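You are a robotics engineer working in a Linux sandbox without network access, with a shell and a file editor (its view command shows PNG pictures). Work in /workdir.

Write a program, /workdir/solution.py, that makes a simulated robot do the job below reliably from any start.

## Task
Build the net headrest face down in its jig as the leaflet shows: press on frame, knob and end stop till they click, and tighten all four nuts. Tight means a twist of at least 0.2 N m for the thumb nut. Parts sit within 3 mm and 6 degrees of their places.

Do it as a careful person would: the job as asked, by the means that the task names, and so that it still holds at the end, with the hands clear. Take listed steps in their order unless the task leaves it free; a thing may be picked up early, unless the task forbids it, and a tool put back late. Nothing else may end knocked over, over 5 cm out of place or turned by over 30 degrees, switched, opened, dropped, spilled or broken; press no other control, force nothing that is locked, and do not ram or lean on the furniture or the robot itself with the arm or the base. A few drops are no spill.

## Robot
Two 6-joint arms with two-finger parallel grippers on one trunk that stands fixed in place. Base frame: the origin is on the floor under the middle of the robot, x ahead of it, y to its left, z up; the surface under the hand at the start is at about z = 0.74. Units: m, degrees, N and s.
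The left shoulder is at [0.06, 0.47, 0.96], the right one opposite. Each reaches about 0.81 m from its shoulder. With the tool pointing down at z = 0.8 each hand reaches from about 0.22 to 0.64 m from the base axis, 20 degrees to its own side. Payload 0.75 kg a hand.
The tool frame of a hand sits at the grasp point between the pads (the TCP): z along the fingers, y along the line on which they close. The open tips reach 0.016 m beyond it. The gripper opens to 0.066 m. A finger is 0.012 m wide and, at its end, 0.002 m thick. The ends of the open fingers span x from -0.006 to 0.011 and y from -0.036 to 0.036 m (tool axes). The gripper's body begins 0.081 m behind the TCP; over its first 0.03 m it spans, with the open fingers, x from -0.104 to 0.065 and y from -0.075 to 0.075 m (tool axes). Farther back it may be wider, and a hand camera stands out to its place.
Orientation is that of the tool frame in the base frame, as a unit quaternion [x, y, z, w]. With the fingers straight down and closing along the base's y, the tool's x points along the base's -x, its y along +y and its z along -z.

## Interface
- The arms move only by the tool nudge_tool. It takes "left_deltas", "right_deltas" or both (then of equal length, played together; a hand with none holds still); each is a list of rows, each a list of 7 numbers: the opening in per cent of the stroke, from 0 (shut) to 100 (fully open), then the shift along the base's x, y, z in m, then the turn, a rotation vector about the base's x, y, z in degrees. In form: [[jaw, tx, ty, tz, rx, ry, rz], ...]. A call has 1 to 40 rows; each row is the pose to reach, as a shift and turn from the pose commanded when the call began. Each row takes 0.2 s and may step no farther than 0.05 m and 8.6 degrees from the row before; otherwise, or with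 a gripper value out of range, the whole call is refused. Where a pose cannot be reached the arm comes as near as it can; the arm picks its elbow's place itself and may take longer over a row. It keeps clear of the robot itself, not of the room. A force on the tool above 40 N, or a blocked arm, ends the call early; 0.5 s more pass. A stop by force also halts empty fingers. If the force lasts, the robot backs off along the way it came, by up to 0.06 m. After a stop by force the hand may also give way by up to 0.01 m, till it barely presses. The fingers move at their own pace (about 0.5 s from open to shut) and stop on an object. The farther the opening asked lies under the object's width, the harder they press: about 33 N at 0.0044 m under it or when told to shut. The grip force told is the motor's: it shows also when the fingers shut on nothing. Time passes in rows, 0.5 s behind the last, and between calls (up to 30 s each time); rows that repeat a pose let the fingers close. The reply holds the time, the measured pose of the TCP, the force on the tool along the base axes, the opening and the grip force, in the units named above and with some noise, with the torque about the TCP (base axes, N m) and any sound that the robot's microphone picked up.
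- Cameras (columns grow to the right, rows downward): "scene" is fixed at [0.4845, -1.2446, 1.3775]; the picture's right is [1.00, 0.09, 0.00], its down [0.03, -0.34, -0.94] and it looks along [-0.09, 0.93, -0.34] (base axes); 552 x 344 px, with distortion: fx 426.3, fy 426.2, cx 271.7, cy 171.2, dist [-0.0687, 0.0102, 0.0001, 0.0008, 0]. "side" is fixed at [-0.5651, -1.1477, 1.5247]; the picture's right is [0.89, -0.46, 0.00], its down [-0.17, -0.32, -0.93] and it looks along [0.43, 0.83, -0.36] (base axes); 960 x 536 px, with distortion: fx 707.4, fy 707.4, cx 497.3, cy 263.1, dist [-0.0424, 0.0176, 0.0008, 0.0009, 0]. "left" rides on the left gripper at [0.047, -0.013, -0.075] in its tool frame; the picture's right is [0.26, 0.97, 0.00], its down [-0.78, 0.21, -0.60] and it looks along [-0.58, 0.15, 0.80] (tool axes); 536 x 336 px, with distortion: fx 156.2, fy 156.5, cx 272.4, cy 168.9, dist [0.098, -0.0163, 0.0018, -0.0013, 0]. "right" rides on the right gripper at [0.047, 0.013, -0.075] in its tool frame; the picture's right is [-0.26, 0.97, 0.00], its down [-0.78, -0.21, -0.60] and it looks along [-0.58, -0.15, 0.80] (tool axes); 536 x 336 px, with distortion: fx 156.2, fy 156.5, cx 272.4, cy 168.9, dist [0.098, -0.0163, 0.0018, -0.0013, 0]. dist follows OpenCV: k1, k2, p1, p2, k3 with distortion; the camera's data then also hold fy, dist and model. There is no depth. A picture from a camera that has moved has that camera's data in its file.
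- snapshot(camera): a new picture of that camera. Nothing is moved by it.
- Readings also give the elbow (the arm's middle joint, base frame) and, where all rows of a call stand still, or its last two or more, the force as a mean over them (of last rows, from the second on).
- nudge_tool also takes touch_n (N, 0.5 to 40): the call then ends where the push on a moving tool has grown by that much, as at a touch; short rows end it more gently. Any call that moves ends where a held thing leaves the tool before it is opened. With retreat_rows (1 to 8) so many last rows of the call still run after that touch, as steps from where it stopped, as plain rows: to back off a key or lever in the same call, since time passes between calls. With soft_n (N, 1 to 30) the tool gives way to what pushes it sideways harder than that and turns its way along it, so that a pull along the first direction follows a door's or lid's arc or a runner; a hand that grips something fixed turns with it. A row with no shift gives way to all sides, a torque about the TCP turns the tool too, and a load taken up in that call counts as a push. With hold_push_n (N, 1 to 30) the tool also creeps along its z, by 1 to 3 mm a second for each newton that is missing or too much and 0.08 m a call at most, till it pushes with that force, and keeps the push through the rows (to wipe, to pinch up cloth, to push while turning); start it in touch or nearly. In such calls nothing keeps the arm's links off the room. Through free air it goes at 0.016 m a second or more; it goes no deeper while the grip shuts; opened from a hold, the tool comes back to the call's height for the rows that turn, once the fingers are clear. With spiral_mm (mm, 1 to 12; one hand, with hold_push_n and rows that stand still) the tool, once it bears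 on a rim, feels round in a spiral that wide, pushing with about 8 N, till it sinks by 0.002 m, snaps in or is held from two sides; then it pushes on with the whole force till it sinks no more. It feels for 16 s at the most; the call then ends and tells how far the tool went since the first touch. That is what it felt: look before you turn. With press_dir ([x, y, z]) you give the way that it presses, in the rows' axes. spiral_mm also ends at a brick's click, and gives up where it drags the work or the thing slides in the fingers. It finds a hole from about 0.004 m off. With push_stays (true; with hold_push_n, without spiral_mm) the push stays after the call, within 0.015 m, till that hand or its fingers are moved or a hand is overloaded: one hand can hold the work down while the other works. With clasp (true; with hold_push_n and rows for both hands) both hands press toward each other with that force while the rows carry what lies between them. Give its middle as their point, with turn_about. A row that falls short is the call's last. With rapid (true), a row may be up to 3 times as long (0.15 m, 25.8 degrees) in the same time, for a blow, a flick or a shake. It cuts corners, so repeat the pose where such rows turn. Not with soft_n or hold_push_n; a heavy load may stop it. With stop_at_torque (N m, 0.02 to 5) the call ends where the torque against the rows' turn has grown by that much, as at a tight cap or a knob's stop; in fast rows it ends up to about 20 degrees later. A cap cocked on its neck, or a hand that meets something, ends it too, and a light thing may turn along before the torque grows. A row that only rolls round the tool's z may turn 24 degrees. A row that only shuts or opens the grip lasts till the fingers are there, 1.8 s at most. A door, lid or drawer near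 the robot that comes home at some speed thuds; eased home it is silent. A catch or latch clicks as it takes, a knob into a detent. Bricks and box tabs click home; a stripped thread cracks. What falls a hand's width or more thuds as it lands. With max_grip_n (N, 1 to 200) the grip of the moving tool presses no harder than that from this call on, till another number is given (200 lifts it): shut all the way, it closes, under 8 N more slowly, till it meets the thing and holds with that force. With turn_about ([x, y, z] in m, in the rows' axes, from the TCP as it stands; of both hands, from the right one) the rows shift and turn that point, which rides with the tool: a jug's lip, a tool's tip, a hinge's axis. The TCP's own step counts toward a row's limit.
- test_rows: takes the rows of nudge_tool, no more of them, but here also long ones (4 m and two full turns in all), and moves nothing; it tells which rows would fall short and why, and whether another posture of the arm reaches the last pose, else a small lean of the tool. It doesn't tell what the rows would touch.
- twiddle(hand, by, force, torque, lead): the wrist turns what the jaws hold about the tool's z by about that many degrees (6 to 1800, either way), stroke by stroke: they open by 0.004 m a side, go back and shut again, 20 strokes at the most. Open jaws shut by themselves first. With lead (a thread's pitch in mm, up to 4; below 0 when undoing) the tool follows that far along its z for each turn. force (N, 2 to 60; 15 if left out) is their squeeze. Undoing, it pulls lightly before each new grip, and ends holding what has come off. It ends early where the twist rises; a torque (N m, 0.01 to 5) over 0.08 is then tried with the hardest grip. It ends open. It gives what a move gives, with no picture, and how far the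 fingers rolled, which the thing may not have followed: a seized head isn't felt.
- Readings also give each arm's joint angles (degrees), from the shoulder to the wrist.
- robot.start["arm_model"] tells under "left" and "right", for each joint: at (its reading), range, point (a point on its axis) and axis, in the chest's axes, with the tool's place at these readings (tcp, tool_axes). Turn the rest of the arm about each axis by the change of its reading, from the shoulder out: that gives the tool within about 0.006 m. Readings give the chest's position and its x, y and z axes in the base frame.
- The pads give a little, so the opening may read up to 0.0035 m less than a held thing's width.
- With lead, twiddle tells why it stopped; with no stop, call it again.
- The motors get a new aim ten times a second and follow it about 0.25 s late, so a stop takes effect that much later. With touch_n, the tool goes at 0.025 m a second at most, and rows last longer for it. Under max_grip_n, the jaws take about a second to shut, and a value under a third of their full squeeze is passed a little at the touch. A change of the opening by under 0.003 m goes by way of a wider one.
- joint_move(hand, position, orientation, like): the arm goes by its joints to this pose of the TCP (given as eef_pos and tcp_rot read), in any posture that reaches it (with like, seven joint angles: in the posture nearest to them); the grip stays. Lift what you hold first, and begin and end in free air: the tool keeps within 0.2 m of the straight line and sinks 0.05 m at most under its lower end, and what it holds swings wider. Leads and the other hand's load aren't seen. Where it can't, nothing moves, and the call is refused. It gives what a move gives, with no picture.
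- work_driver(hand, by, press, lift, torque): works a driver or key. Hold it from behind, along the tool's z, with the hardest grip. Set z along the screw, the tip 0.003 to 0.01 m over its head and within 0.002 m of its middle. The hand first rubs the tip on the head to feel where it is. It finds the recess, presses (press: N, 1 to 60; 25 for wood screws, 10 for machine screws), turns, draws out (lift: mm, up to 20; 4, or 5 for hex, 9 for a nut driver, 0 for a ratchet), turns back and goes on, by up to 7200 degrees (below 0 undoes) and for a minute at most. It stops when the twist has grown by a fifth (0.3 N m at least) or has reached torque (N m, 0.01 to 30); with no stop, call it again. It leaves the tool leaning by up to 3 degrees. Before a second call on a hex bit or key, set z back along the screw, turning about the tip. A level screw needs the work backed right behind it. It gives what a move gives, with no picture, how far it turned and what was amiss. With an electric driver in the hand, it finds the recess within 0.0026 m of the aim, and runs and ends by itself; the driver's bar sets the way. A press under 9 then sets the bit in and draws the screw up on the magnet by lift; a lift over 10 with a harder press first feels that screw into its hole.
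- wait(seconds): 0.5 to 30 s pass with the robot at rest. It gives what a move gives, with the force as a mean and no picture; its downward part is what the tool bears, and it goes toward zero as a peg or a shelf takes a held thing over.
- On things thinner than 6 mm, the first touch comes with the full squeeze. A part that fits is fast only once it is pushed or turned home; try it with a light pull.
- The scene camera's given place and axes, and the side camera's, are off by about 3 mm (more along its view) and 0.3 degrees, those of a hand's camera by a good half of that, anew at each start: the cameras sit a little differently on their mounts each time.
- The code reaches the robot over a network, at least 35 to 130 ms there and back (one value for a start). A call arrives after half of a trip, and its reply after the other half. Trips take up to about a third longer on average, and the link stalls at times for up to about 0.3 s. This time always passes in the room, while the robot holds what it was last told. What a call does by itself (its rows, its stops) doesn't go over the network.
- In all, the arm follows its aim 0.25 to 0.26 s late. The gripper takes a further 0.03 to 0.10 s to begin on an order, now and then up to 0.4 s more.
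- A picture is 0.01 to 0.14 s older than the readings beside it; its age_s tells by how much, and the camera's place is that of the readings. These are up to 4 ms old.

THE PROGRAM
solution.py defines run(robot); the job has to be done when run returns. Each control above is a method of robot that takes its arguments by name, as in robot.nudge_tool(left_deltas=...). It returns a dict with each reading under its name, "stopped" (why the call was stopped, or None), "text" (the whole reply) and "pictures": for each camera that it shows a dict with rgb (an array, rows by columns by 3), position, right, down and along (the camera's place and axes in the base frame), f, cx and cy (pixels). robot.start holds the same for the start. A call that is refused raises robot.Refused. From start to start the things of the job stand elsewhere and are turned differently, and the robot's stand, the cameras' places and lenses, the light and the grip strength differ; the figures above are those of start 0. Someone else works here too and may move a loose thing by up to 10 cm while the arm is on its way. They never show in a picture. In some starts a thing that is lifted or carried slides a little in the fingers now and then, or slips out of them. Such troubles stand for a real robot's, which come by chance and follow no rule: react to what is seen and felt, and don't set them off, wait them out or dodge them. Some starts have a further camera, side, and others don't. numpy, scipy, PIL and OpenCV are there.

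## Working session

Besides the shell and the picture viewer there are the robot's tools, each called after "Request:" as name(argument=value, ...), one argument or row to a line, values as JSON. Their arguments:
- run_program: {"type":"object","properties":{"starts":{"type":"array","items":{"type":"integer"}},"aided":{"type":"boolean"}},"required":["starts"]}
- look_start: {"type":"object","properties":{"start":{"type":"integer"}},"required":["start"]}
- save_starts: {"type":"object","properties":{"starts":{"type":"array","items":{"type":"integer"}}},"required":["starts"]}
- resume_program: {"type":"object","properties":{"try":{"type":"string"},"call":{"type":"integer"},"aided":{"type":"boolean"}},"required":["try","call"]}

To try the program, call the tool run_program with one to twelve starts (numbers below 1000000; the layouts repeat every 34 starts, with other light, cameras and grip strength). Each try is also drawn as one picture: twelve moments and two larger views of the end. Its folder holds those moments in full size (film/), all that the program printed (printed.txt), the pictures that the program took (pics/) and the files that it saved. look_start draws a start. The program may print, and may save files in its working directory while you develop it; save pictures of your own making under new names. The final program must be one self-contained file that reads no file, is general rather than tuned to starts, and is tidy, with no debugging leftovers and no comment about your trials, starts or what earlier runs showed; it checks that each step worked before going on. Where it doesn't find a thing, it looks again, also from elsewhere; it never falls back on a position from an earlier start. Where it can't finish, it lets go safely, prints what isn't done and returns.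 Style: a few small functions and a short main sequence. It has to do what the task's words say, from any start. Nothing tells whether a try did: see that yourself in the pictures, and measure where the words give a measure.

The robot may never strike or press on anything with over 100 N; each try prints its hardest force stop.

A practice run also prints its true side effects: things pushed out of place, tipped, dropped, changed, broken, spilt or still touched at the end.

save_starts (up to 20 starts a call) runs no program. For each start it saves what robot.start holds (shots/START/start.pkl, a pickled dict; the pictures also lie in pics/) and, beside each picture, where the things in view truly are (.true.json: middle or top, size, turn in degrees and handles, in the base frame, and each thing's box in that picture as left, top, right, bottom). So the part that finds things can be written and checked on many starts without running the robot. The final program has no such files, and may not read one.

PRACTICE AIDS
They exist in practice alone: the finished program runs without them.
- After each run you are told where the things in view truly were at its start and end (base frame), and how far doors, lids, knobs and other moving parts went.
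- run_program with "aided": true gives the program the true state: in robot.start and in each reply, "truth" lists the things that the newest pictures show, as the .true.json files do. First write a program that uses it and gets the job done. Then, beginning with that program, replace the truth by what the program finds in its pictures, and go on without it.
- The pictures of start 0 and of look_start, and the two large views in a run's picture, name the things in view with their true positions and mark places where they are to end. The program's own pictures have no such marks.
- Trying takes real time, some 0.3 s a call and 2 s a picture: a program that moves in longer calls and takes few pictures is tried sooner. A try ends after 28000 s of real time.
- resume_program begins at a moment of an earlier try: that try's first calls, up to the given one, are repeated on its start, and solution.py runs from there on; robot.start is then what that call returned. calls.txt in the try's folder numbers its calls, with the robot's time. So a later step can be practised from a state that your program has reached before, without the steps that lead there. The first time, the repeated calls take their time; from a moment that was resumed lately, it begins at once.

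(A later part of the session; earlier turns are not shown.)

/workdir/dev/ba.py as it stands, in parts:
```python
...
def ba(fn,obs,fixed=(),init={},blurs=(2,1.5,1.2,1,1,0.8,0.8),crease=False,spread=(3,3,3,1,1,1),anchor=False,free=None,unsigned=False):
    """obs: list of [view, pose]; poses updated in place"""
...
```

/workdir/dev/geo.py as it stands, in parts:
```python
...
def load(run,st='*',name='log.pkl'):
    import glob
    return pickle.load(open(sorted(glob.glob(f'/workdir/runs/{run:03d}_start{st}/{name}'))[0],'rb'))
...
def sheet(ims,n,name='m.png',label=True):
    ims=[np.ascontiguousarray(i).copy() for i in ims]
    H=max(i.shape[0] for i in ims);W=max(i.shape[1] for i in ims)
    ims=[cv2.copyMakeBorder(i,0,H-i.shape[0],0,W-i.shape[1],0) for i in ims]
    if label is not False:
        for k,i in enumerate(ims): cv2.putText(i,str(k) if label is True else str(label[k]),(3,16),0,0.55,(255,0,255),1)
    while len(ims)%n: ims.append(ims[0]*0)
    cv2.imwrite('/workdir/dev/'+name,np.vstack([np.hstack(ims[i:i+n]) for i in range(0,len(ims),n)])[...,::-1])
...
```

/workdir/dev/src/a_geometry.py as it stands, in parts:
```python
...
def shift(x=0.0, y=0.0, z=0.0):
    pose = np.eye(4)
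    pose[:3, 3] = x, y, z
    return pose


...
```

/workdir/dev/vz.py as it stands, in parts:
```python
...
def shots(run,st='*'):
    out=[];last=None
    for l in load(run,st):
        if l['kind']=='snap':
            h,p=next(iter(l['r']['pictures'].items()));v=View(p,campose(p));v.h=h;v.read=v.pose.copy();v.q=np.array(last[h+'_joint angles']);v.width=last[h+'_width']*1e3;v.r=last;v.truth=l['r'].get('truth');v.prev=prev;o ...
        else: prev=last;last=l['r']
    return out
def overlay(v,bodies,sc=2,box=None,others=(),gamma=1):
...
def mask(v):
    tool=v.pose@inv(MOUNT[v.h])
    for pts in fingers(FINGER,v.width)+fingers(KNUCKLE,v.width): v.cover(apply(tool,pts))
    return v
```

```bash
cd /workdir/dev; cat models.py; cat vz.py; cat ba.py; cat xlib.py; cat x6.py; cat tail.py; cat geo.py
```

```text
WOOD, DARK, WHITE, BLUE, RED, METAL, UNSEEN = range(7)
TINTS = np.array([[1.0, 0, -1.0], [-.33, -.33, -.33], [.2, .2, .6], [-1, 0, 1], [1, -.5, -.5], [0, 0, 0], [0, 0, 0]])
def disc(x,y,d): return (x,y,d,d,d/2)
S2=(-1,1)
def jig(px=156,py=300,pr=8,pz=8,tx=-191,ty=130,tr=8,bx=-150,bdx=44,bdy=108,br=4,bz=50,cx=66,cy=70,ce=136,cw=10,cl=30,cz=16,cb=3,sx=68,sy=140,sd=9,piny=40,pinz=58,pind=8):
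    return Shape(Solid(WOOD,(0,0,px,py,pr),(0,pz)),Solid(WOOD,((tx-60)/2,0,-60-tx,ty,tr),(0,pz)),Solid(WOOD,(bx,0,bdx,bdy,br),(pz,bz)),
      *[Solid(WHITE,(a*cx,b*cy,cw,cl,2),(pz,cz-cb,(cz,2))) for a in S2 for b in S2],
      *[Solid(WHITE,(0,b*ce,cl,cw,2),(pz,cz-cb,(cz,2))) for b in S2],
      *[Solid(METAL,disc(a*sx,b*sy,sd),(pz,pz+0.3)) for a in S2 for b in S2],
      *[Solid(METAL,disc(bx,b*piny,pind),(bz,pinz-3,(pinz,1.5))) for b in S2])
FINGER=np.array([(8.9,0,16),(0,0,16),(9,1.2,16),(0,1.2,16),(21,4,-40),(20.7,24.5,-40),(-19,4.5,-45),(-19,25,-45)])
KNUCKLE=np.array([(x,y,z) for x,z in ((22,-39),(28.5,-48),(29.5,-54)) for y in (5,33)]+[(x,y,z) for x,z in ((20,-66),(-19,-45),(-19,-85),(10,-85)) for y in (5,33)])
def fingers(points,width): return [(points+[0,width/2,0])*[1,s,1] for s in S2]
import geo,pickle,json
from geo import load,sheet,start
for f in ('src/a_geometry.py','models.py','src/c_vision.py'): exec(open('/workdir/dev/'+f).read())
np.set_printoptions(precision=2,suppress=True,linewidth=200)
def campose(p):
    T=np.eye(4);T[:3,:3]=geo.camR(p);T[:3,3]=np.array(p['position'])*1e3;return T
def shots(run,st='*'):
    out=[];last=None
    for l in load(run,st):
        if l['kind']=='snap':
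            h,p=next(iter(l['r']['pictures'].items()));v=View(p,campose(p));v.h=h;v.read=v.pose.copy();v.q=np.array(last[h+'_joint angles']);v.width=last[h+'_width']*1e3;v.r=last;v.truth=l['r'].get('truth');v.prev=prev;out.append(v)
        else: prev=last;last=l['r']
    return out
def overlay(v,bodies,sc=2,box=None,others=(),gamma=1):
    im=cv2.resize((255*(v.rgb/255)**gamma).astype('u1'),None,fx=sc,fy=sc,interpolation=cv2.INTER_CUBIC)
    rows=v.silhouette(bodies,others)
    if len(rows)>0:
        e=Edges(v,rows,3);f,_=e.match(np.zeros(len(rows)),0.8)
        for p,k in zip((e.pixels+0.5)*sc-0.5,f): cv2.circle(im,tuple(np.rint(p*16).astype(int).tolist()),12,(0,255,0) if k>0.4 else (255,0,0),-1,cv2.LINE_AA,4)
    if box is not None:
        if len(box)==2:
            c=(e.pixels.min(0)+e.pixels.max(0))/2 if len(rows) else np.array([268,100]);x=int(np.clip(c[0]-box[0]/2,0,536-box[0]));y=int(np.clip(c[1]-box[1]/2,0,336-box[1]));box=(x,y,*box)
        x,y,w,h=box;im=im[int(y*sc):int((y+h)*sc),int(x*sc):int((x+w)*sc)]
    return im
MOUNT={'left':from_twist([47.14,-12.52,-75,-31.18,-24.0,72.39]),'right':from_twist([47.14,12.52,-75,-25.7,-33.41,100.83])}
def aspic(v,T): return dict(position=T[:3,3],right=T[:3,0],down=T[:3,1],along=T[:3,2],f=v.focal[0],fy=v.focal[1],cx=v.centre[0],cy=v.centre[1],dist=v.lens)
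def mask(v):
    tool=v.pose@inv(MOUNT[v.h])
    for pts in fingers(FINGER,v.width)+fingers(KNUCKLE,v.width): v.cover(apply(tool,pts))
    return v
from vz import *
import inspect
def defaults(fn): return {k:float(p.default) for k,p in inspect.signature(fn).parameters.items()}
def rows_of(v,M,T,crease,others=()):
    e=M.edges; eye=v.pose[:3,3]
    rays=unit(apply(inv(T),eye)-e[:,:3]); a=(rays*e[:,6:9]).sum(1); b=(rays*e[:,9:12]).sum(1)
    sil=a*b<0; cr=(a>0.15)&(b>0.15)&((e[:,6:9]*e[:,9:12]).sum(1)<0.3)&crease
    rows=np.c_[e,np.arange(len(e))]; rows[cr,13]=METAL
    if crease: rows[rows[:,13]==UNSEEN,13]=METAL
    if crease==2: rows[:,13]=METAL
    rows=moved_edges(T,rows[(sil|(cr>0))&(rows[:,13]!=UNSEEN)]); rows=rows[v.shows(v.project(rows[:,:3]))]
    for S,P in [(M,T),*others]:
        if len(rows): rows=rows[~S.hides(apply(inv(P),rows[:,:3]),apply(inv(P),eye))]
    return rows
def ba(fn,obs,fixed=(),init={},blurs=(2,1.5,1.2,1,1,0.8,0.8),crease=False,spread=(3,3,3,1,1,1),anchor=False,free=None,unsigned=False):
    """obs: list of [view, pose]; poses updated in place"""
    par=defaults(fn);par.update(init);names=[k for k in par if k not in fixed and (free is None or k in free)]
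    for i,k in enumerate(names): par[k]+=1e-3*np.sin(i+1)
    T0=[o[1].copy() for o in obs];spread=np.array(spread,float)
    for blur in blurs:
        M=fn(**par);D=[]
        for k in names:
            for eps in (1e-5,-1e-5):
                e=fn(**{**par,k:par[k]+eps}).edges
                if e.shape==M.edges.shape and np.abs(e[:,:3]-M.edges[:,:3]).max()<1e-3: break
            else: print('topology',k);e=M.edges
            D.append((e[:,:3]-M.edges[:,:3])/eps)
        H=np.eye(len(names))*2.;g=np.zeros(len(names));keep=[];sh=[]
        for o,t0 in zip(obs,T0):
            v,T=o[:2];rows=rows_of(v,M,T,crease,*o[2:])
            if len(rows)<10: continue
            if unsigned: rows[:,13]=METAL
            E=Edges(v,rows,6);idx=rows[:,14].astype(int)
            Jp=E.jacobian(T);Jd=np.array([((v.project(E.points+0.01*d[idx]@T[:3,:3].T)-E.pixels)*E.normal).sum(1)/0.01 for d in D]).T
            f,off=E.match(np.zeros(len(rows)),blur);w=E.weight*f/(f+0.2)
            A=Jp.T@(Jp*w[:,None])+np.diag(spread**-2);B=Jp.T@(Jd*w[:,None]);a=Jp.T@(w*off)-(to_twist(inv(t0)@T)/spread**2 if anchor else 0);Ai=np.linalg.inv(A)
            H+=Jd.T@(Jd*w[:,None])-B.T@Ai@B;g+=Jd.T@(w*off)-B.T@Ai@a;keep.append((o,Ai,B,a));sh.append(np.average(np.minimum(f,1),weights=E.weight))
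        d=np.clip(np.linalg.solve(H,g),-2,2)
        for k,x in zip(names,d): par[k]+=x
        for o,Ai,B,a in keep: o[1]=o[1]@from_twist(Ai@(a-B@d))
    sd=np.sqrt(np.diag(np.linalg.inv(H)))
    print(fn.__name__,len(sh),'share %.2f'%np.mean(sh),', '.join(f'{k}={par[k]:.2f}'+('?' if s>0.25 else '') for k,s in zip(names,sd)))
    return par
def ortho(obs,c,z,w,h,res,ex=(0,-1,0),ey=(-1,0,0),gamma=1,M=None):
    u,vv=np.meshgrid((np.arange(int(w/res))+.5)*res-w/2,(np.arange(int(h/res))+.5)*res-h/2)
    X=np.r_[c,z]+u[...,None]*ex+vv[...,None]*ey;acc=0;ws=0
    for o in obs:
        v,T=o[:2];px=v.project(apply(T,X));gx=np.gradient(px,axis=1);gy=np.gradient(px,axis=0)
        det=(gx[...,0]*gy[...,1]-gx[...,1]*gy[...,0]).clip(0)
        wt=v.shows(px)*(det/np.maximum(np.linalg.norm(gx,axis=2),np.linalg.norm(gy,axis=2)).clip(1e-9))**4
        acc=acc+cv2.remap(v.rgb,px.astype('f4'),None,cv2.INTER_CUBIC)*wt[...,None];ws=ws+wt
    im=(255*(np.clip(acc/(ws[...,None]+1e-30),0,255)/255)**gamma).astype('u1')
    for k in range(-40,41):
        L=12 if k%2==0 else 6
        x=int((k*5+w/2)/res);cv2.line(im,(x,0),(x,L+(8 if k==0 else 0)),(255,0,0));y=int((k*5+h/2)/res);cv2.line(im,(0,y),(L+(8 if k==0 else 0),y),(255,0,0))
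    return im
import numpy as np, pickle, time, os
from scipy.spatial.transform import Rotation as Rot
np.set_printoptions(precision=4,suppress=True,linewidth=200)
DOWN=np.diag([-1.,1,-1])
def Rz(a): return Rot.from_euler('z',a,degrees=True).as_matrix()
def Ry(a): return Rot.from_euler('y',a,degrees=True).as_matrix()
def Rx(a): return Rot.from_euler('x',a,degrees=True).as_matrix()
def ori(yaw=0,pitch=0): return Rz(yaw)@Ry(-pitch)@DOWN
LOG=[]
def log(kind,r,**k):
    LOG.append(dict(kind=kind,r=r,**k))
def save(name='log.pkl'): pickle.dump(LOG,open(name,'wb'))
class Arm:
    def __init__(s,robot,h):
        s.robot=robot;s.h=h;s.r=robot.start
        s.p=s.pos();s.R=s.rot();s.jaw=100
    def pos(s): return np.array(s.r[s.h+'_eef_pos'])
    def rot(s): return Rot.from_quat(s.r[s.h+'_tcp_rot']).as_matrix()
    def go(s,p=None,R=None,jaw=None,step=0.04,hold=0,**kw):
        p=s.p if p is None else np.array(p,float); R=s.R if R is None else R
        if jaw is not None: s.jaw=jaw
        d=p-s.p; rv=Rot.from_matrix(R@s.R.T).as_rotvec(degrees=True)
        n=int(max(1,np.ceil(np.linalg.norm(d)/step),np.ceil(np.linalg.norm(rv)/8)))
        rows=[[s.jaw,*(d*min(i,n)/n),*(rv*min(i,n)/n)] for i in range(1,n+1+hold)]
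        rows=[[float(x) for x in r] for r in rows]
        s.r=s.robot.nudge_tool(**{s.h+'_deltas':rows},**kw)
        s.p=p;s.R=R
        log('go',s.r,h=s.h,p=p,R=R,jaw=s.jaw)
        if s.r['stopped'] or 'out of reach' in s.r['text']: print('STOP',s.r['stopped']); s.p=s.pos(); s.R=s.rot()
        return s.r
    def snap(s,cam=None):
        r=s.robot.snapshot(camera=cam or s.h); log('snap',r,h=s.h); return r
SIDE={'left':-1,'right':1}
def shoulder(h): return np.array([0.06,-0.47*SIDE[h],0.96])
def fk(h,q):
    s=SIDE[h]
    A=Rz(s*q[0])@Ry(q[1]); B=A@Ry(q[3]); C=B@Rz(s*q[4])@Ry(q[5])@Rz(s*q[6])
    return shoulder(h)+A@[0.05955,0,0.3]+B@[0,0,0.3]+C@[0,0,0.1998],C
def ik(h,p,R):
    s=SIDE[h]; w=np.array(p)-R[:,2]*0.1998-shoulder(h)
    a=np.degrees(np.arctan2(w[1],w[0])); r=np.hypot(w[0],w[1]); d=np.linalg.norm(w)
    l1=np.hypot(0.05955,0.3); off=np.degrees(np.arctan2(0.05955,0.3))
    c=(d*d-l1*l1-0.09)/(2*l1*0.3)
    if abs(c)>1: return None
    e=np.arccos(c)
    q2=np.degrees(np.arctan2(r,w[2])-np.arctan2(0.3*np.sin(e),l1+0.3*c))-off
    q4=np.degrees(e)+off
    W=(Rz(a)@Ry(q2+q4)).T@R
    q5,q6,q7=Rot.from_matrix(W).as_euler('ZYZ',degrees=True)
    return np.array([s*a,q2,0,q4,s*q5,q6,s*q7])
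def ok(h,p,R):
    q=ik(h,p,R)
    return q is not None and q[1]<68 and q[3]>22 and 8<q[5]<122 and abs(q[6])<170 and abs(q[4])<170
def settle(arm,p,R,n=2):
    p=np.array(p,float)
    arm.go(p,R)
    for i in range(n):
        e=p-arm.pos()
        if np.linalg.norm(e)<0.003 or not ok(arm.h,arm.p+e,R): break
        arm.go(arm.p+e,R)
def azim(h,p):
    d=np.array(p[:2])-shoulder(h)[:2]; return np.degrees(np.arctan2(d[1],d[0]))
def rows_q(arm,qs,jaw=100):
    rows=[]
    for q in qs:
        p,R=fk(arm.h,q)
        rows.append([float(x) for x in [jaw,*(p-arm.p),*Rot.from_matrix(R@arm.R.T).as_rotvec(degrees=True)]])
    arm.p,arm.R=p,R
    return rows
def glide(a,p,R,jaw=None):
    q0=ik(a.h,a.p,a.R); q1=ik(a.h,p,R)
    n=int(np.ceil(max(np.abs(q1-q0).sum()/7.5,np.abs(q1-q0)[:4].sum()/3.5)))
    qs=[q0+(q1-q0)*i/n for i in range(1,n+1)]+[q1]*2
    if jaw is not None: a.jaw=jaw
    for i in range(0,len(qs),40):
        a.r=a.robot.nudge_tool(**{a.h+'_deltas':rows_q(a,qs[i:i+40],a.jaw)})
    log('go',a.r,h=a.h,p=a.p,R=a.R,jaw=a.jaw)
    if a.r['stopped'] or 'out of reach' in a.r['text']: print('STOP',a.r['stopped']); a.p=a.pos(); a.R=a.rot()
def run(robot):
    log('start',robot.start)
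    arms={h:Arm(robot,h) for h in SIDE}
    for h,a in arms.items(): a.R=DOWN; a.go([0.35,-0.45*SIDE[h],1.0],ori(0,0))
    T=robot.start['truth']
    J=np.array([t['centre'] for t in T if t['name']=='headrest post'][0])+[0.045,0.405,0]
    rng=np.random.default_rng(1)
    for h,a in arms.items():
        k=0
        while k<22:
            p=J+[rng.uniform(-0.2,0.02),rng.uniform(-0.2,0.2),0]; p[2]=rng.uniform(0.855,0.97)
            R=ori(azim(h,p)+rng.uniform(-70,70),rng.choice([0,0,15,30,45]))
            cam=p+R@[0.047,0,-0.075]; v=R.T@(J-[0.06,0,0]-cam)
            if p[0]<0.36 or not ok(h,p,R) or ik(h,p,R)[5]<25 or abs(v[1])>0.6*v[2] or not -0.7<v[0]/v[2]<0.1: continue
            glide(a,p,R,[100,60,30,10][k%4]); a.snap(); k+=1
        if J[0]<0.5:
          for t in T:
            c=np.array(t['centre'])
            if (c[1]>0)!=(h=='left') or c[0]<0.27: continue
            print(t['name'],len([l for l in LOG if l['kind']=='snap']))
            for dy in (-70,70):
                R=ori(azim(h,c)+dy,25)
                p=np.r_[c[:2],max(t['foot_top_z'][1]+0.025,0.79)]-Rz(azim(h,c)+dy)[:,0]*0.02
                if np.hypot(p[0]-J[0]+0.15,p[1]-J[1])<0.12: p[2]=0.83
                if not ok(h,p,R) or (p-R[:,2]*0.12)[0]<0.27: continue
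                glide(a,np.r_[p[:2],0.88],R,100); settle(a,p,R,1); a.snap(); a.go(a.p+[0,0,0.08])
        glide(a,[0.35,-0.45*SIDE[h],1.0],ori(0,0))

_run=run
def run(robot):
    try: _run(robot)
    except Exception:
        import traceback; print(traceback.format_exc()[-700:])
    finally: save()
import numpy as np, cv2, pickle, json
from scipy.spatial.transform import Rotation as Rot
np.set_printoptions(precision=4,suppress=True,linewidth=200)
def K(p): return np.array([[p['f'],0,p['cx']],[0,p.get('fy',p['f']),p['cy']],[0,0,1.]])
def camR(p):
    R=np.array([p['right'],p['down'],p['along']],float).T
    u,_,v=np.linalg.svd(R); return u@v
def ray(p,uv):
    uv=np.array(uv,float).reshape(-1,1,2)
    n=cv2.undistortPointsIter(uv,K(p),np.array(p['dist'],float),None,None,(3,50,1e-9)).reshape(-1,2)
    d=np.c_[n,np.ones(len(n))]@camR(p).T
    return d/np.linalg.norm(d,axis=1)[:,None]
def proj(p,X):
    X=(np.array(X,float).reshape(-1,3)-p['position'])@camR(p)
    return cv2.projectPoints(X,np.zeros(3),np.zeros(3),K(p),np.array(p['dist'],float))[0].reshape(-1,2)
def onz(p,uv,z):
    d=ray(p,uv); o=np.array(p['position'])
    return o+d*((z-o[2])/d[:,2])[:,None]
def tri(obs):
    A=np.zeros((3,3));b=np.zeros(3)
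    for p,uv in obs:
        d=ray(p,uv)[0];M=np.eye(3)-np.outer(d,d);A+=M;b+=M@np.array(p['position'])
    return np.linalg.solve(A,b)
def start(s): return pickle.load(open(f'/workdir/shots/{s}/start.pkl','rb'))
def load(run,st='*',name='log.pkl'):
    import glob
    return pickle.load(open(sorted(glob.glob(f'/workdir/runs/{run:03d}_start{st}/{name}'))[0],'rb'))
def snaps(L): return [next(iter(l['r']['pictures'].values())) for l in L if l['kind']=='snap']
def sheet(ims,n,name='m.png',label=True):
    ims=[np.ascontiguousarray(i).copy() for i in ims]
    H=max(i.shape[0] for i in ims);W=max(i.shape[1] for i in ims)
    ims=[cv2.copyMakeBorder(i,0,H-i.shape[0],0,W-i.shape[1],0) for i in ims]
    if label is not False:
        for k,i in enumerate(ims): cv2.putText(i,str(k) if label is True else str(label[k]),(3,16),0,0.55,(255,0,255),1)
    while len(ims)%n: ims.append(ims[0]*0)
    cv2.imwrite('/workdir/dev/'+name,np.vstack([np.hstack(ims[i:i+n]) for i in range(0,len(ims),n)])[...,::-1])
def plane(p,o,ex,ey,w,h,res):
    u,v=np.meshgrid((np.arange(w)-w/2)*res,(np.arange(h)-h/2)*res)
    X=np.array(o)+u.reshape(-1,1)*ex+v.reshape(-1,1)*ey
    uv=proj(p,X); c=(X-p['position'])@camR(p); uv[np.hypot(c[:,0],c[:,1])>2.2*c[:,2]]=-10
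    return cv2.remap(p['rgb'],uv.reshape(h,w,2).astype('f4'),None,cv2.INTER_CUBIC)
```

View /workdir/dev/leaflet_flat.png

```text
read_image /workdir/dev/leaflet_flat.png failed: ret.returncode=1, ret.stderr=b'convert: the picture is 5000x3150 pixels; each side may be at most 4096\n'
```

```bash
cd /workdir/dev; python -c "
import cv2
a=cv2.imread('leaflet.png');print(a.shape)
a=cv2.imread('leaflet_flat.png');cv2.imwrite('m.png',cv2.resize(a,None,fx=0.4,fy=0.4,interpolation=cv2.INTER_AREA))"
```

```text
(1800, 2600, 3)
```

View /workdir/dev/m.png

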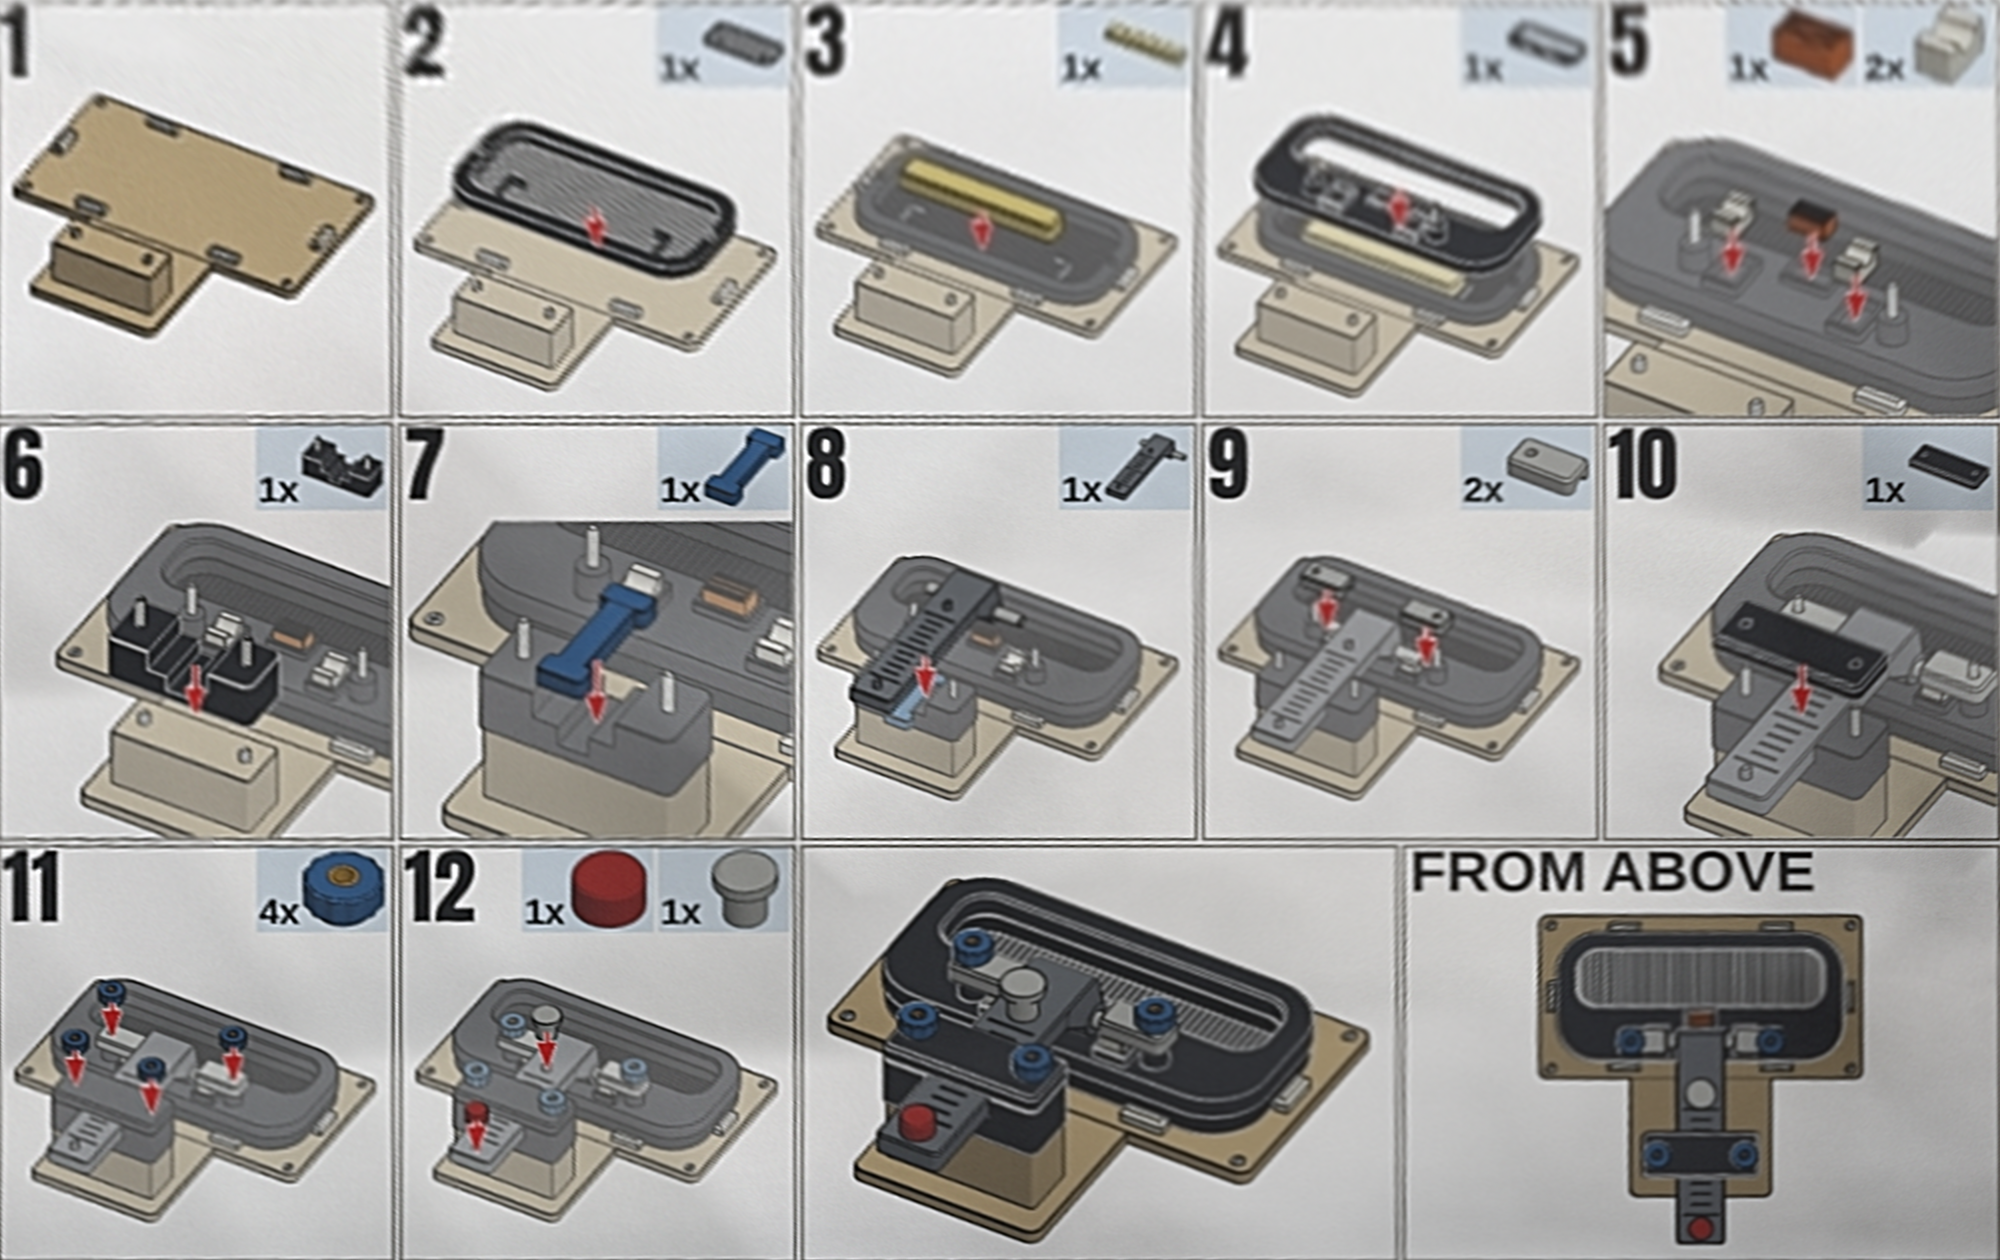

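View /workdir/start0/pics/000_side.png

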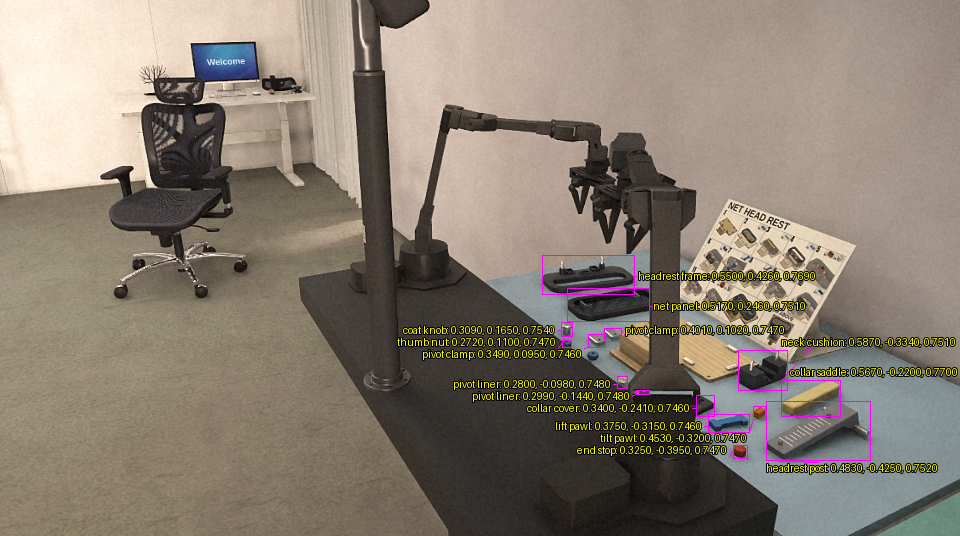

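```bash
cd /workdir/dev; cat boot.py; cat jigba.py; cat > t.py <<'E'
from vz import *
V=shots(6)
sheet([V[i].rgb.astype('u1') for i in (0,2,4,6,8,10,12,23,25,27,29,31)],3,label=(0,2,4,6,8,10,12,23,25,27,29,31))
E
python t.py
```

```text
from vz import *
import time
out={}
for st,J in ((16,shift(478,75,740)),(0,shift(528,-25,740)),(3,shift(628,-25,740))):
    V=[mask(v) for v in shots(10,st)];M=jig();ims=[]
    V=[v for k,v in enumerate(V) if st!=16 or k<22 or 29<=k<51]
    for v in V:
        t=time.time();best=(0,)
        for a in (-3,0,3):
            v.pose=v.read@turn('x',a)
            for reach,sp in ((30,[8]*3+[2.5]*3),(10,[3]*3+[1]*3)):
                mv,sh,un=fit(v,[(M,J)],v.pose,sp,reach=reach);v.pose=inv(mv)@v.pose
            if sh>best[0]: best=(sh,v.pose)
        v.sh,v.pose=best
        im=overlay(v,[(M,J)],1.5);im[cv2.resize(v.free,None,fx=1.5,fy=1.5,interpolation=0)==0,2]=150;ims.append(im[:400])
    print(st,np.array([v.sh for v in V]),time.time()-t)
    out[st]=[(v.pose,v.sh) for v in V]
    if st==16: sheet(ims[:2]+ims[23:25],2)
pickle.dump(out,open('boot.pkl','wb'))
from ba import *
B=pickle.load(open('boot.pkl','rb'));obs=[];by={}
for st,J in ((16,shift(478,75,740)),(0,shift(528,-25,740)),(3,shift(628,-25,740))):
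    V=[mask(v) for v in shots(10,st)]
    V=[v for k,v in enumerate(V) if st!=16 or k<22 or 29<=k<51]
    for v,(P,sh) in zip(V,B[st]): v.pose=P;obs.append([v,J.copy()]);by.setdefault(st,[]).append(obs[-1])
par=ba(jig,obs,fixed=('py',),init=dict(cw=8,cl=28,cx=65,ce=135,cz=15,bz=46,bdy=104,bdx=40),blurs=(3,2.5,2,2,1.5,1.5,1.2,1,1,.8,.8))
pickle.dump((par,{st:[inv(T)@v.pose for v,T in o] for st,o in by.items()}),open('jig.pkl','wb'))
o=by[16]+by[0]
ims=[ortho(o,(-66,70),8,50,40,0.12),ortho(o,(-66,70),par['cz'],50,40,0.12),ortho(o,(-68,140),8,50,40,0.12),ortho(o,(-150,40),par['bz'],50,50,0.12)]
M=jig(**par)
sheet(ims+[overlay(v,[(M,T)],2,(x,0,208,200)) for (v,T),x in ((o[0],80),(o[2],150),(o[5],150),(o[30],150))],4)
```

View /workdir/dev/m.png

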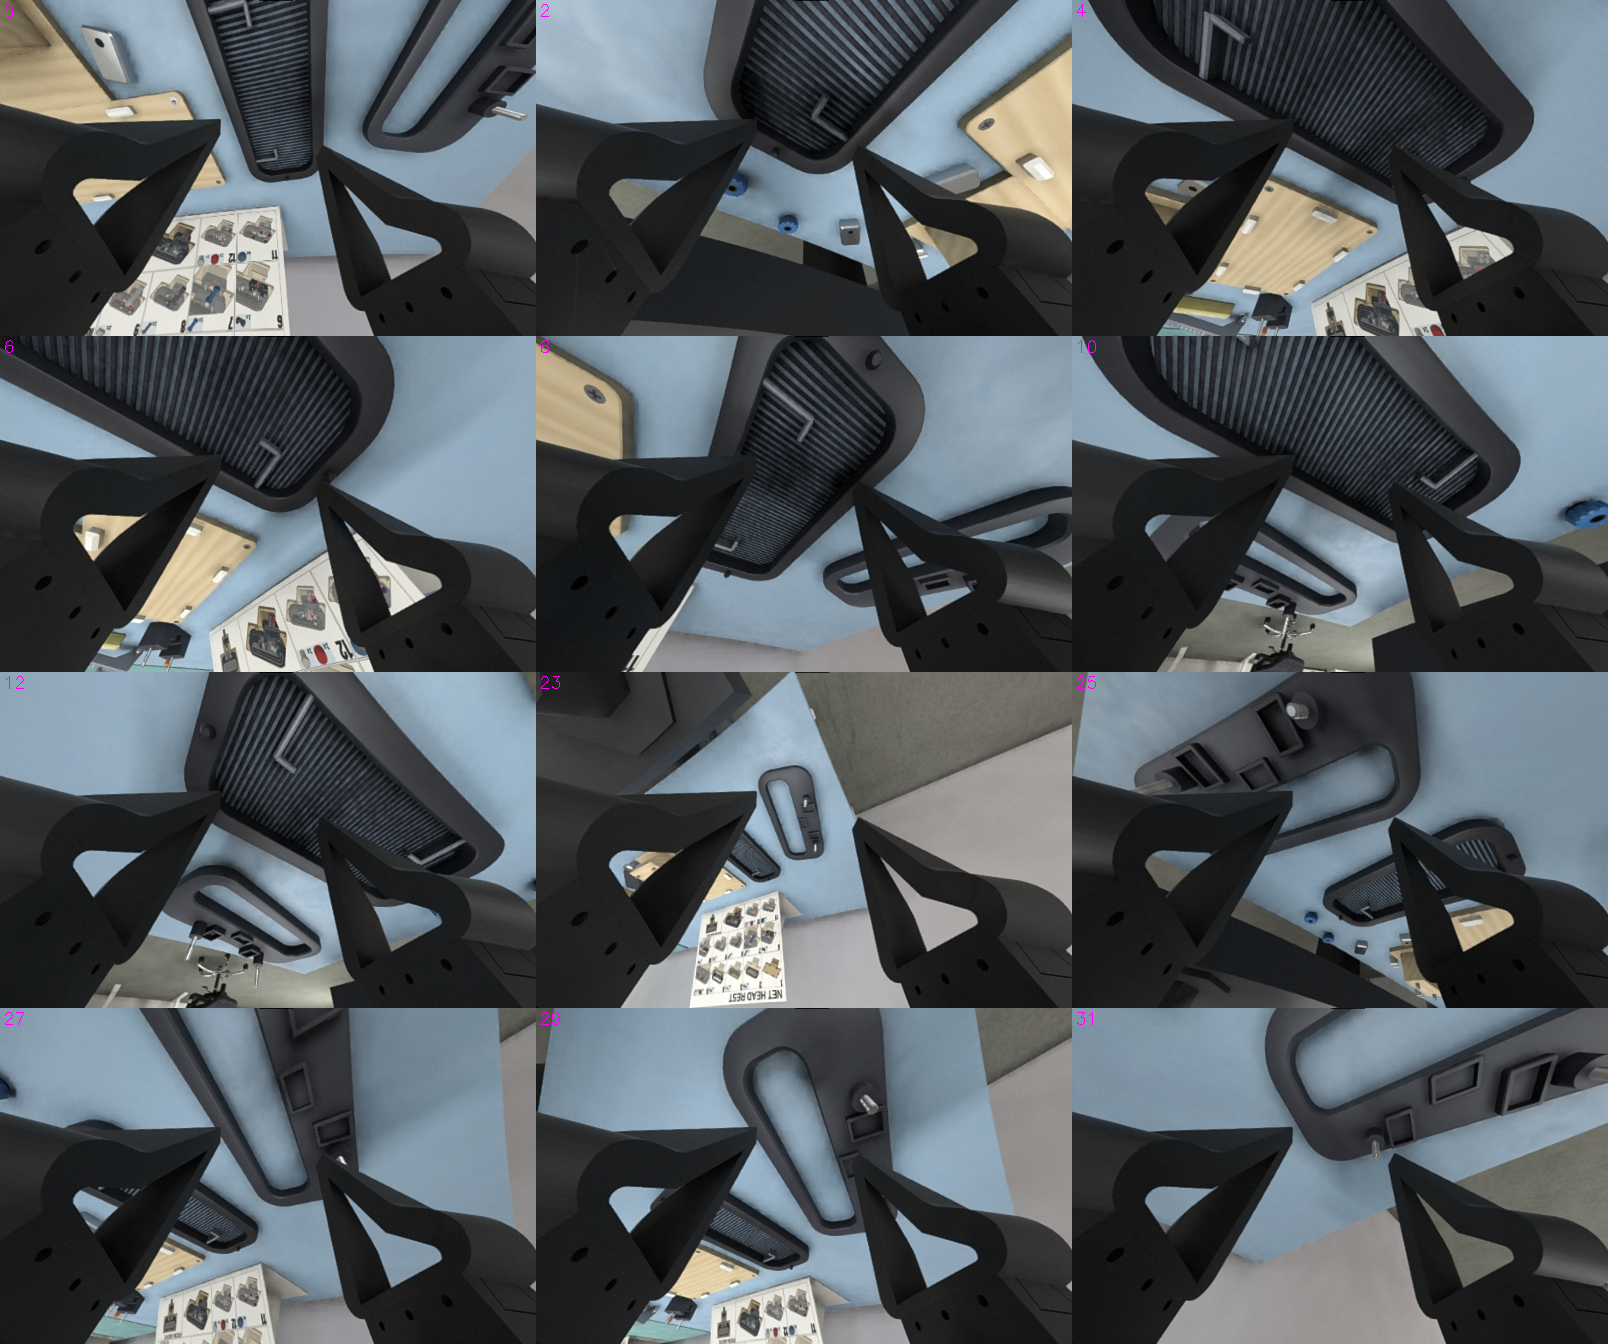

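```bash
cd /workdir/dev; cat > t.py <<'E'
from vz import *
V=shots(6)
ids=(36,37,38,39,40,43)
sheet([cv2.resize(V[i].rgb.astype('u1')[:230],None,fx=1.8,fy=1.8,interpolation=cv2.INTER_CUBIC) for i in ids],2,label=ids)
E
python t.py
```

```text
(no output)
```

View /workdir/dev/m.png

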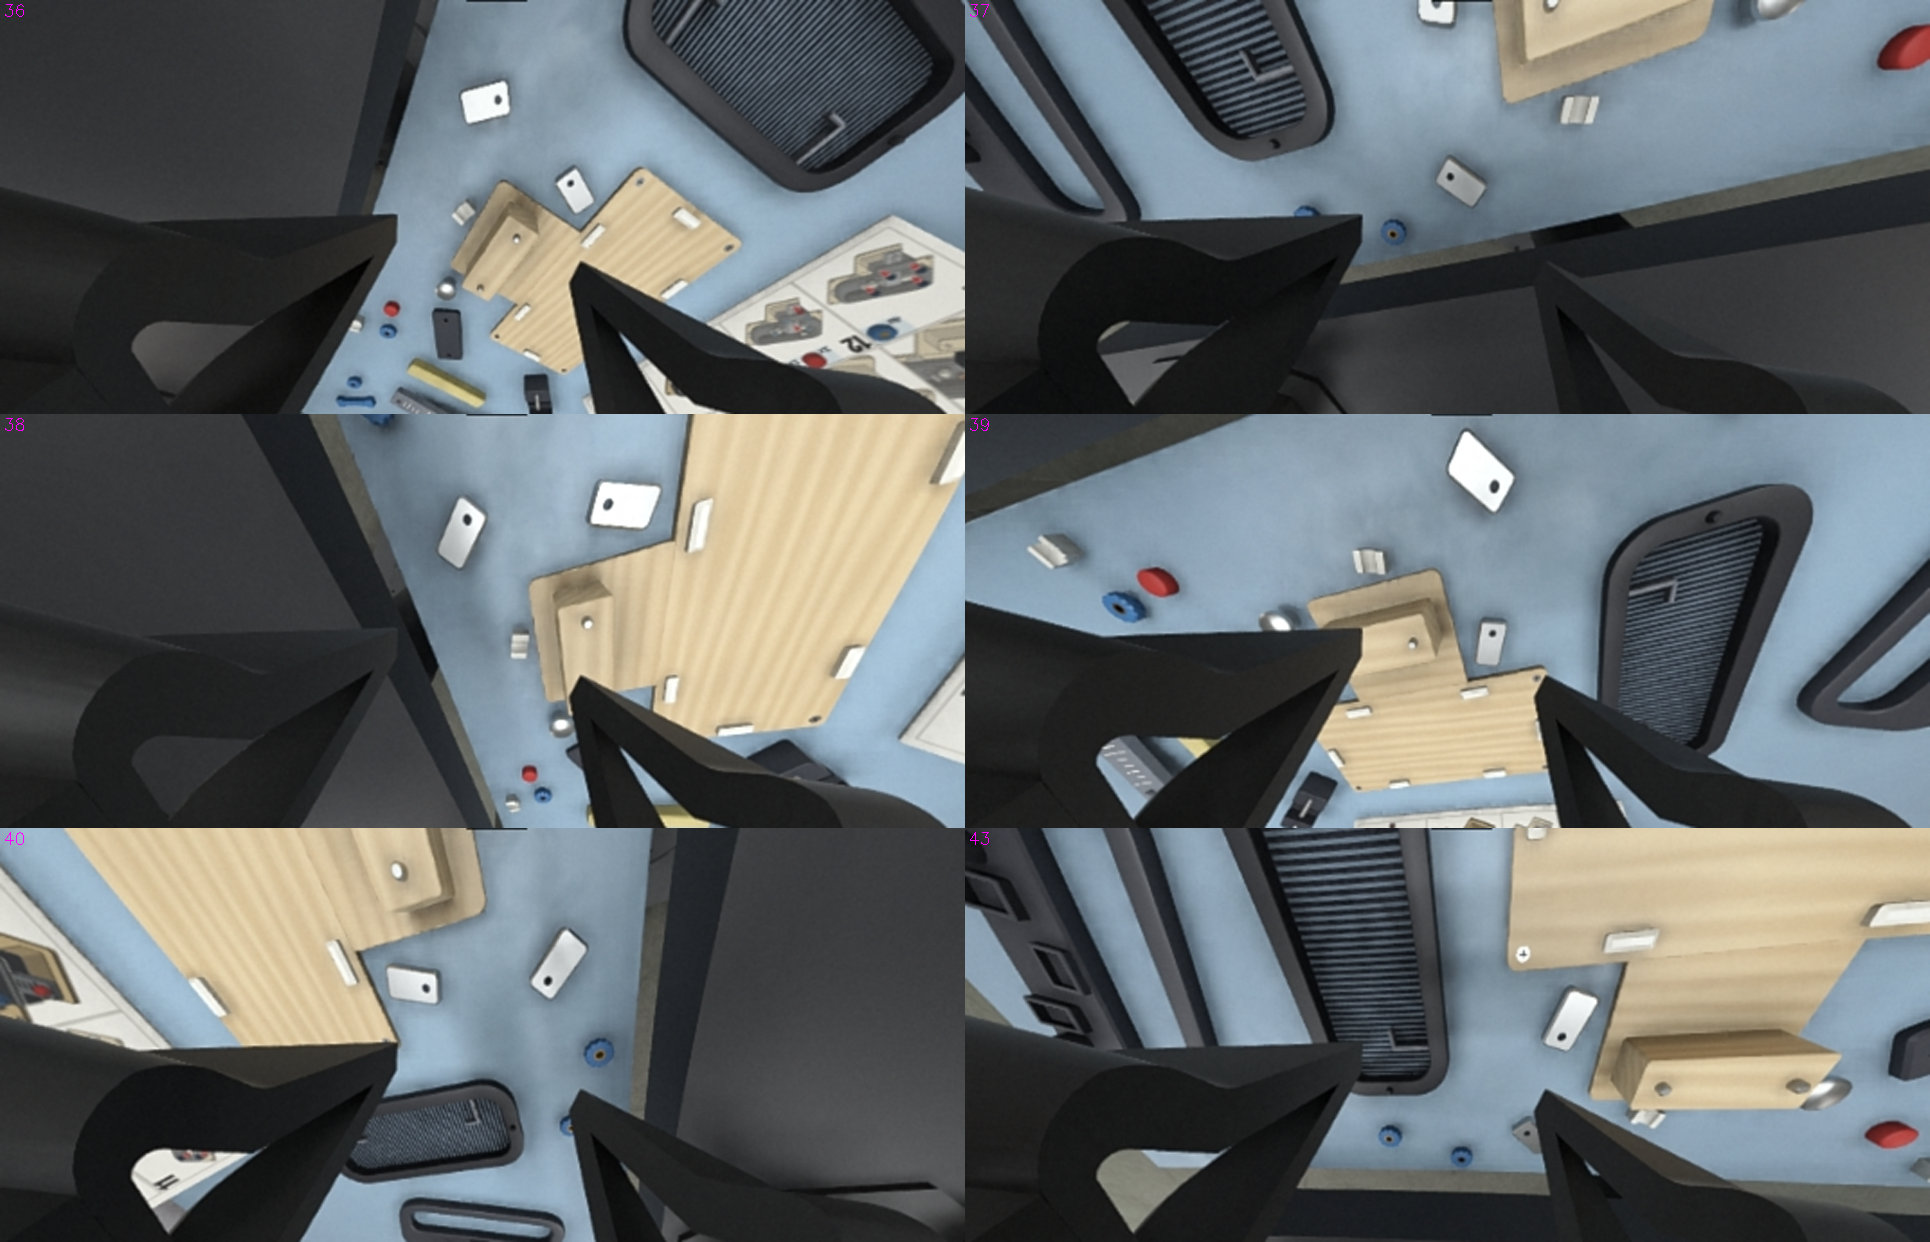

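```bash
cd /workdir/dev; cat > jigba.py <<'E'
from ba import *
B=pickle.load(open('boot.pkl','rb'));obs=[];by={}
for st,J in ((16,shift(478,75,740)),(0,shift(528,-25,740)),(3,shift(628,-25,740))):
    V=[mask(v) for v in shots(10,st)]
    V=[v for k,v in enumerate(V) if st!=16 or k<22 or 29<=k<51]
    for v,(P,sh) in zip(V,B[st]): v.pose=P;obs.append([v,J.copy()]);by.setdefault(st,[]).append(obs[-1])
par=ba(jig,obs,fixed=('py',),init=dict(cw=10,cl=30,cx=67,cy=71,ce=137,cz=16,bz=50,bdy=106,bdx=42,bx=-152,pinz=60,pr=6,sd=9),blurs=(2,2,1.5,1.5,1.2,1,1,.8,.8,.8),crease=True,unsigned=True)
pickle.dump((par,{st:[inv(T)@v.pose for v,T in o] for st,o in by.items()}),open('jig.pkl','wb'))
o=by[16]+by[0]
M=jig(**par)
o.sort(key=lambda a:a[0].pose[2,3])
sheet([overlay(v,[(M,T)],3,(x,0,320,200)) for (v,T),x in ((o[0],100),(o[1],100),(o[2],100),(o[3],100))],2)
E
time python jigba.py
```

```text
jig 132 share 0.80 px=157.58, pr=8.39, pz=8.76, tx=-192.39, ty=131.62, tr=8.45, bx=-152.01, bdx=40.13, bdy=105.40, br=2.97, bz=55.99, cx=66.88, cy=71.10, ce=138.02, cw=9.16, cl=29.27, cz=18.16, cb=1.96, sx=68.84, sy=139.69, sd=7.05, piny=38.59, pinz=64.94, pind=7.82
real	0m35.092s
user	0m30.237s
sys	0m0.460s
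```

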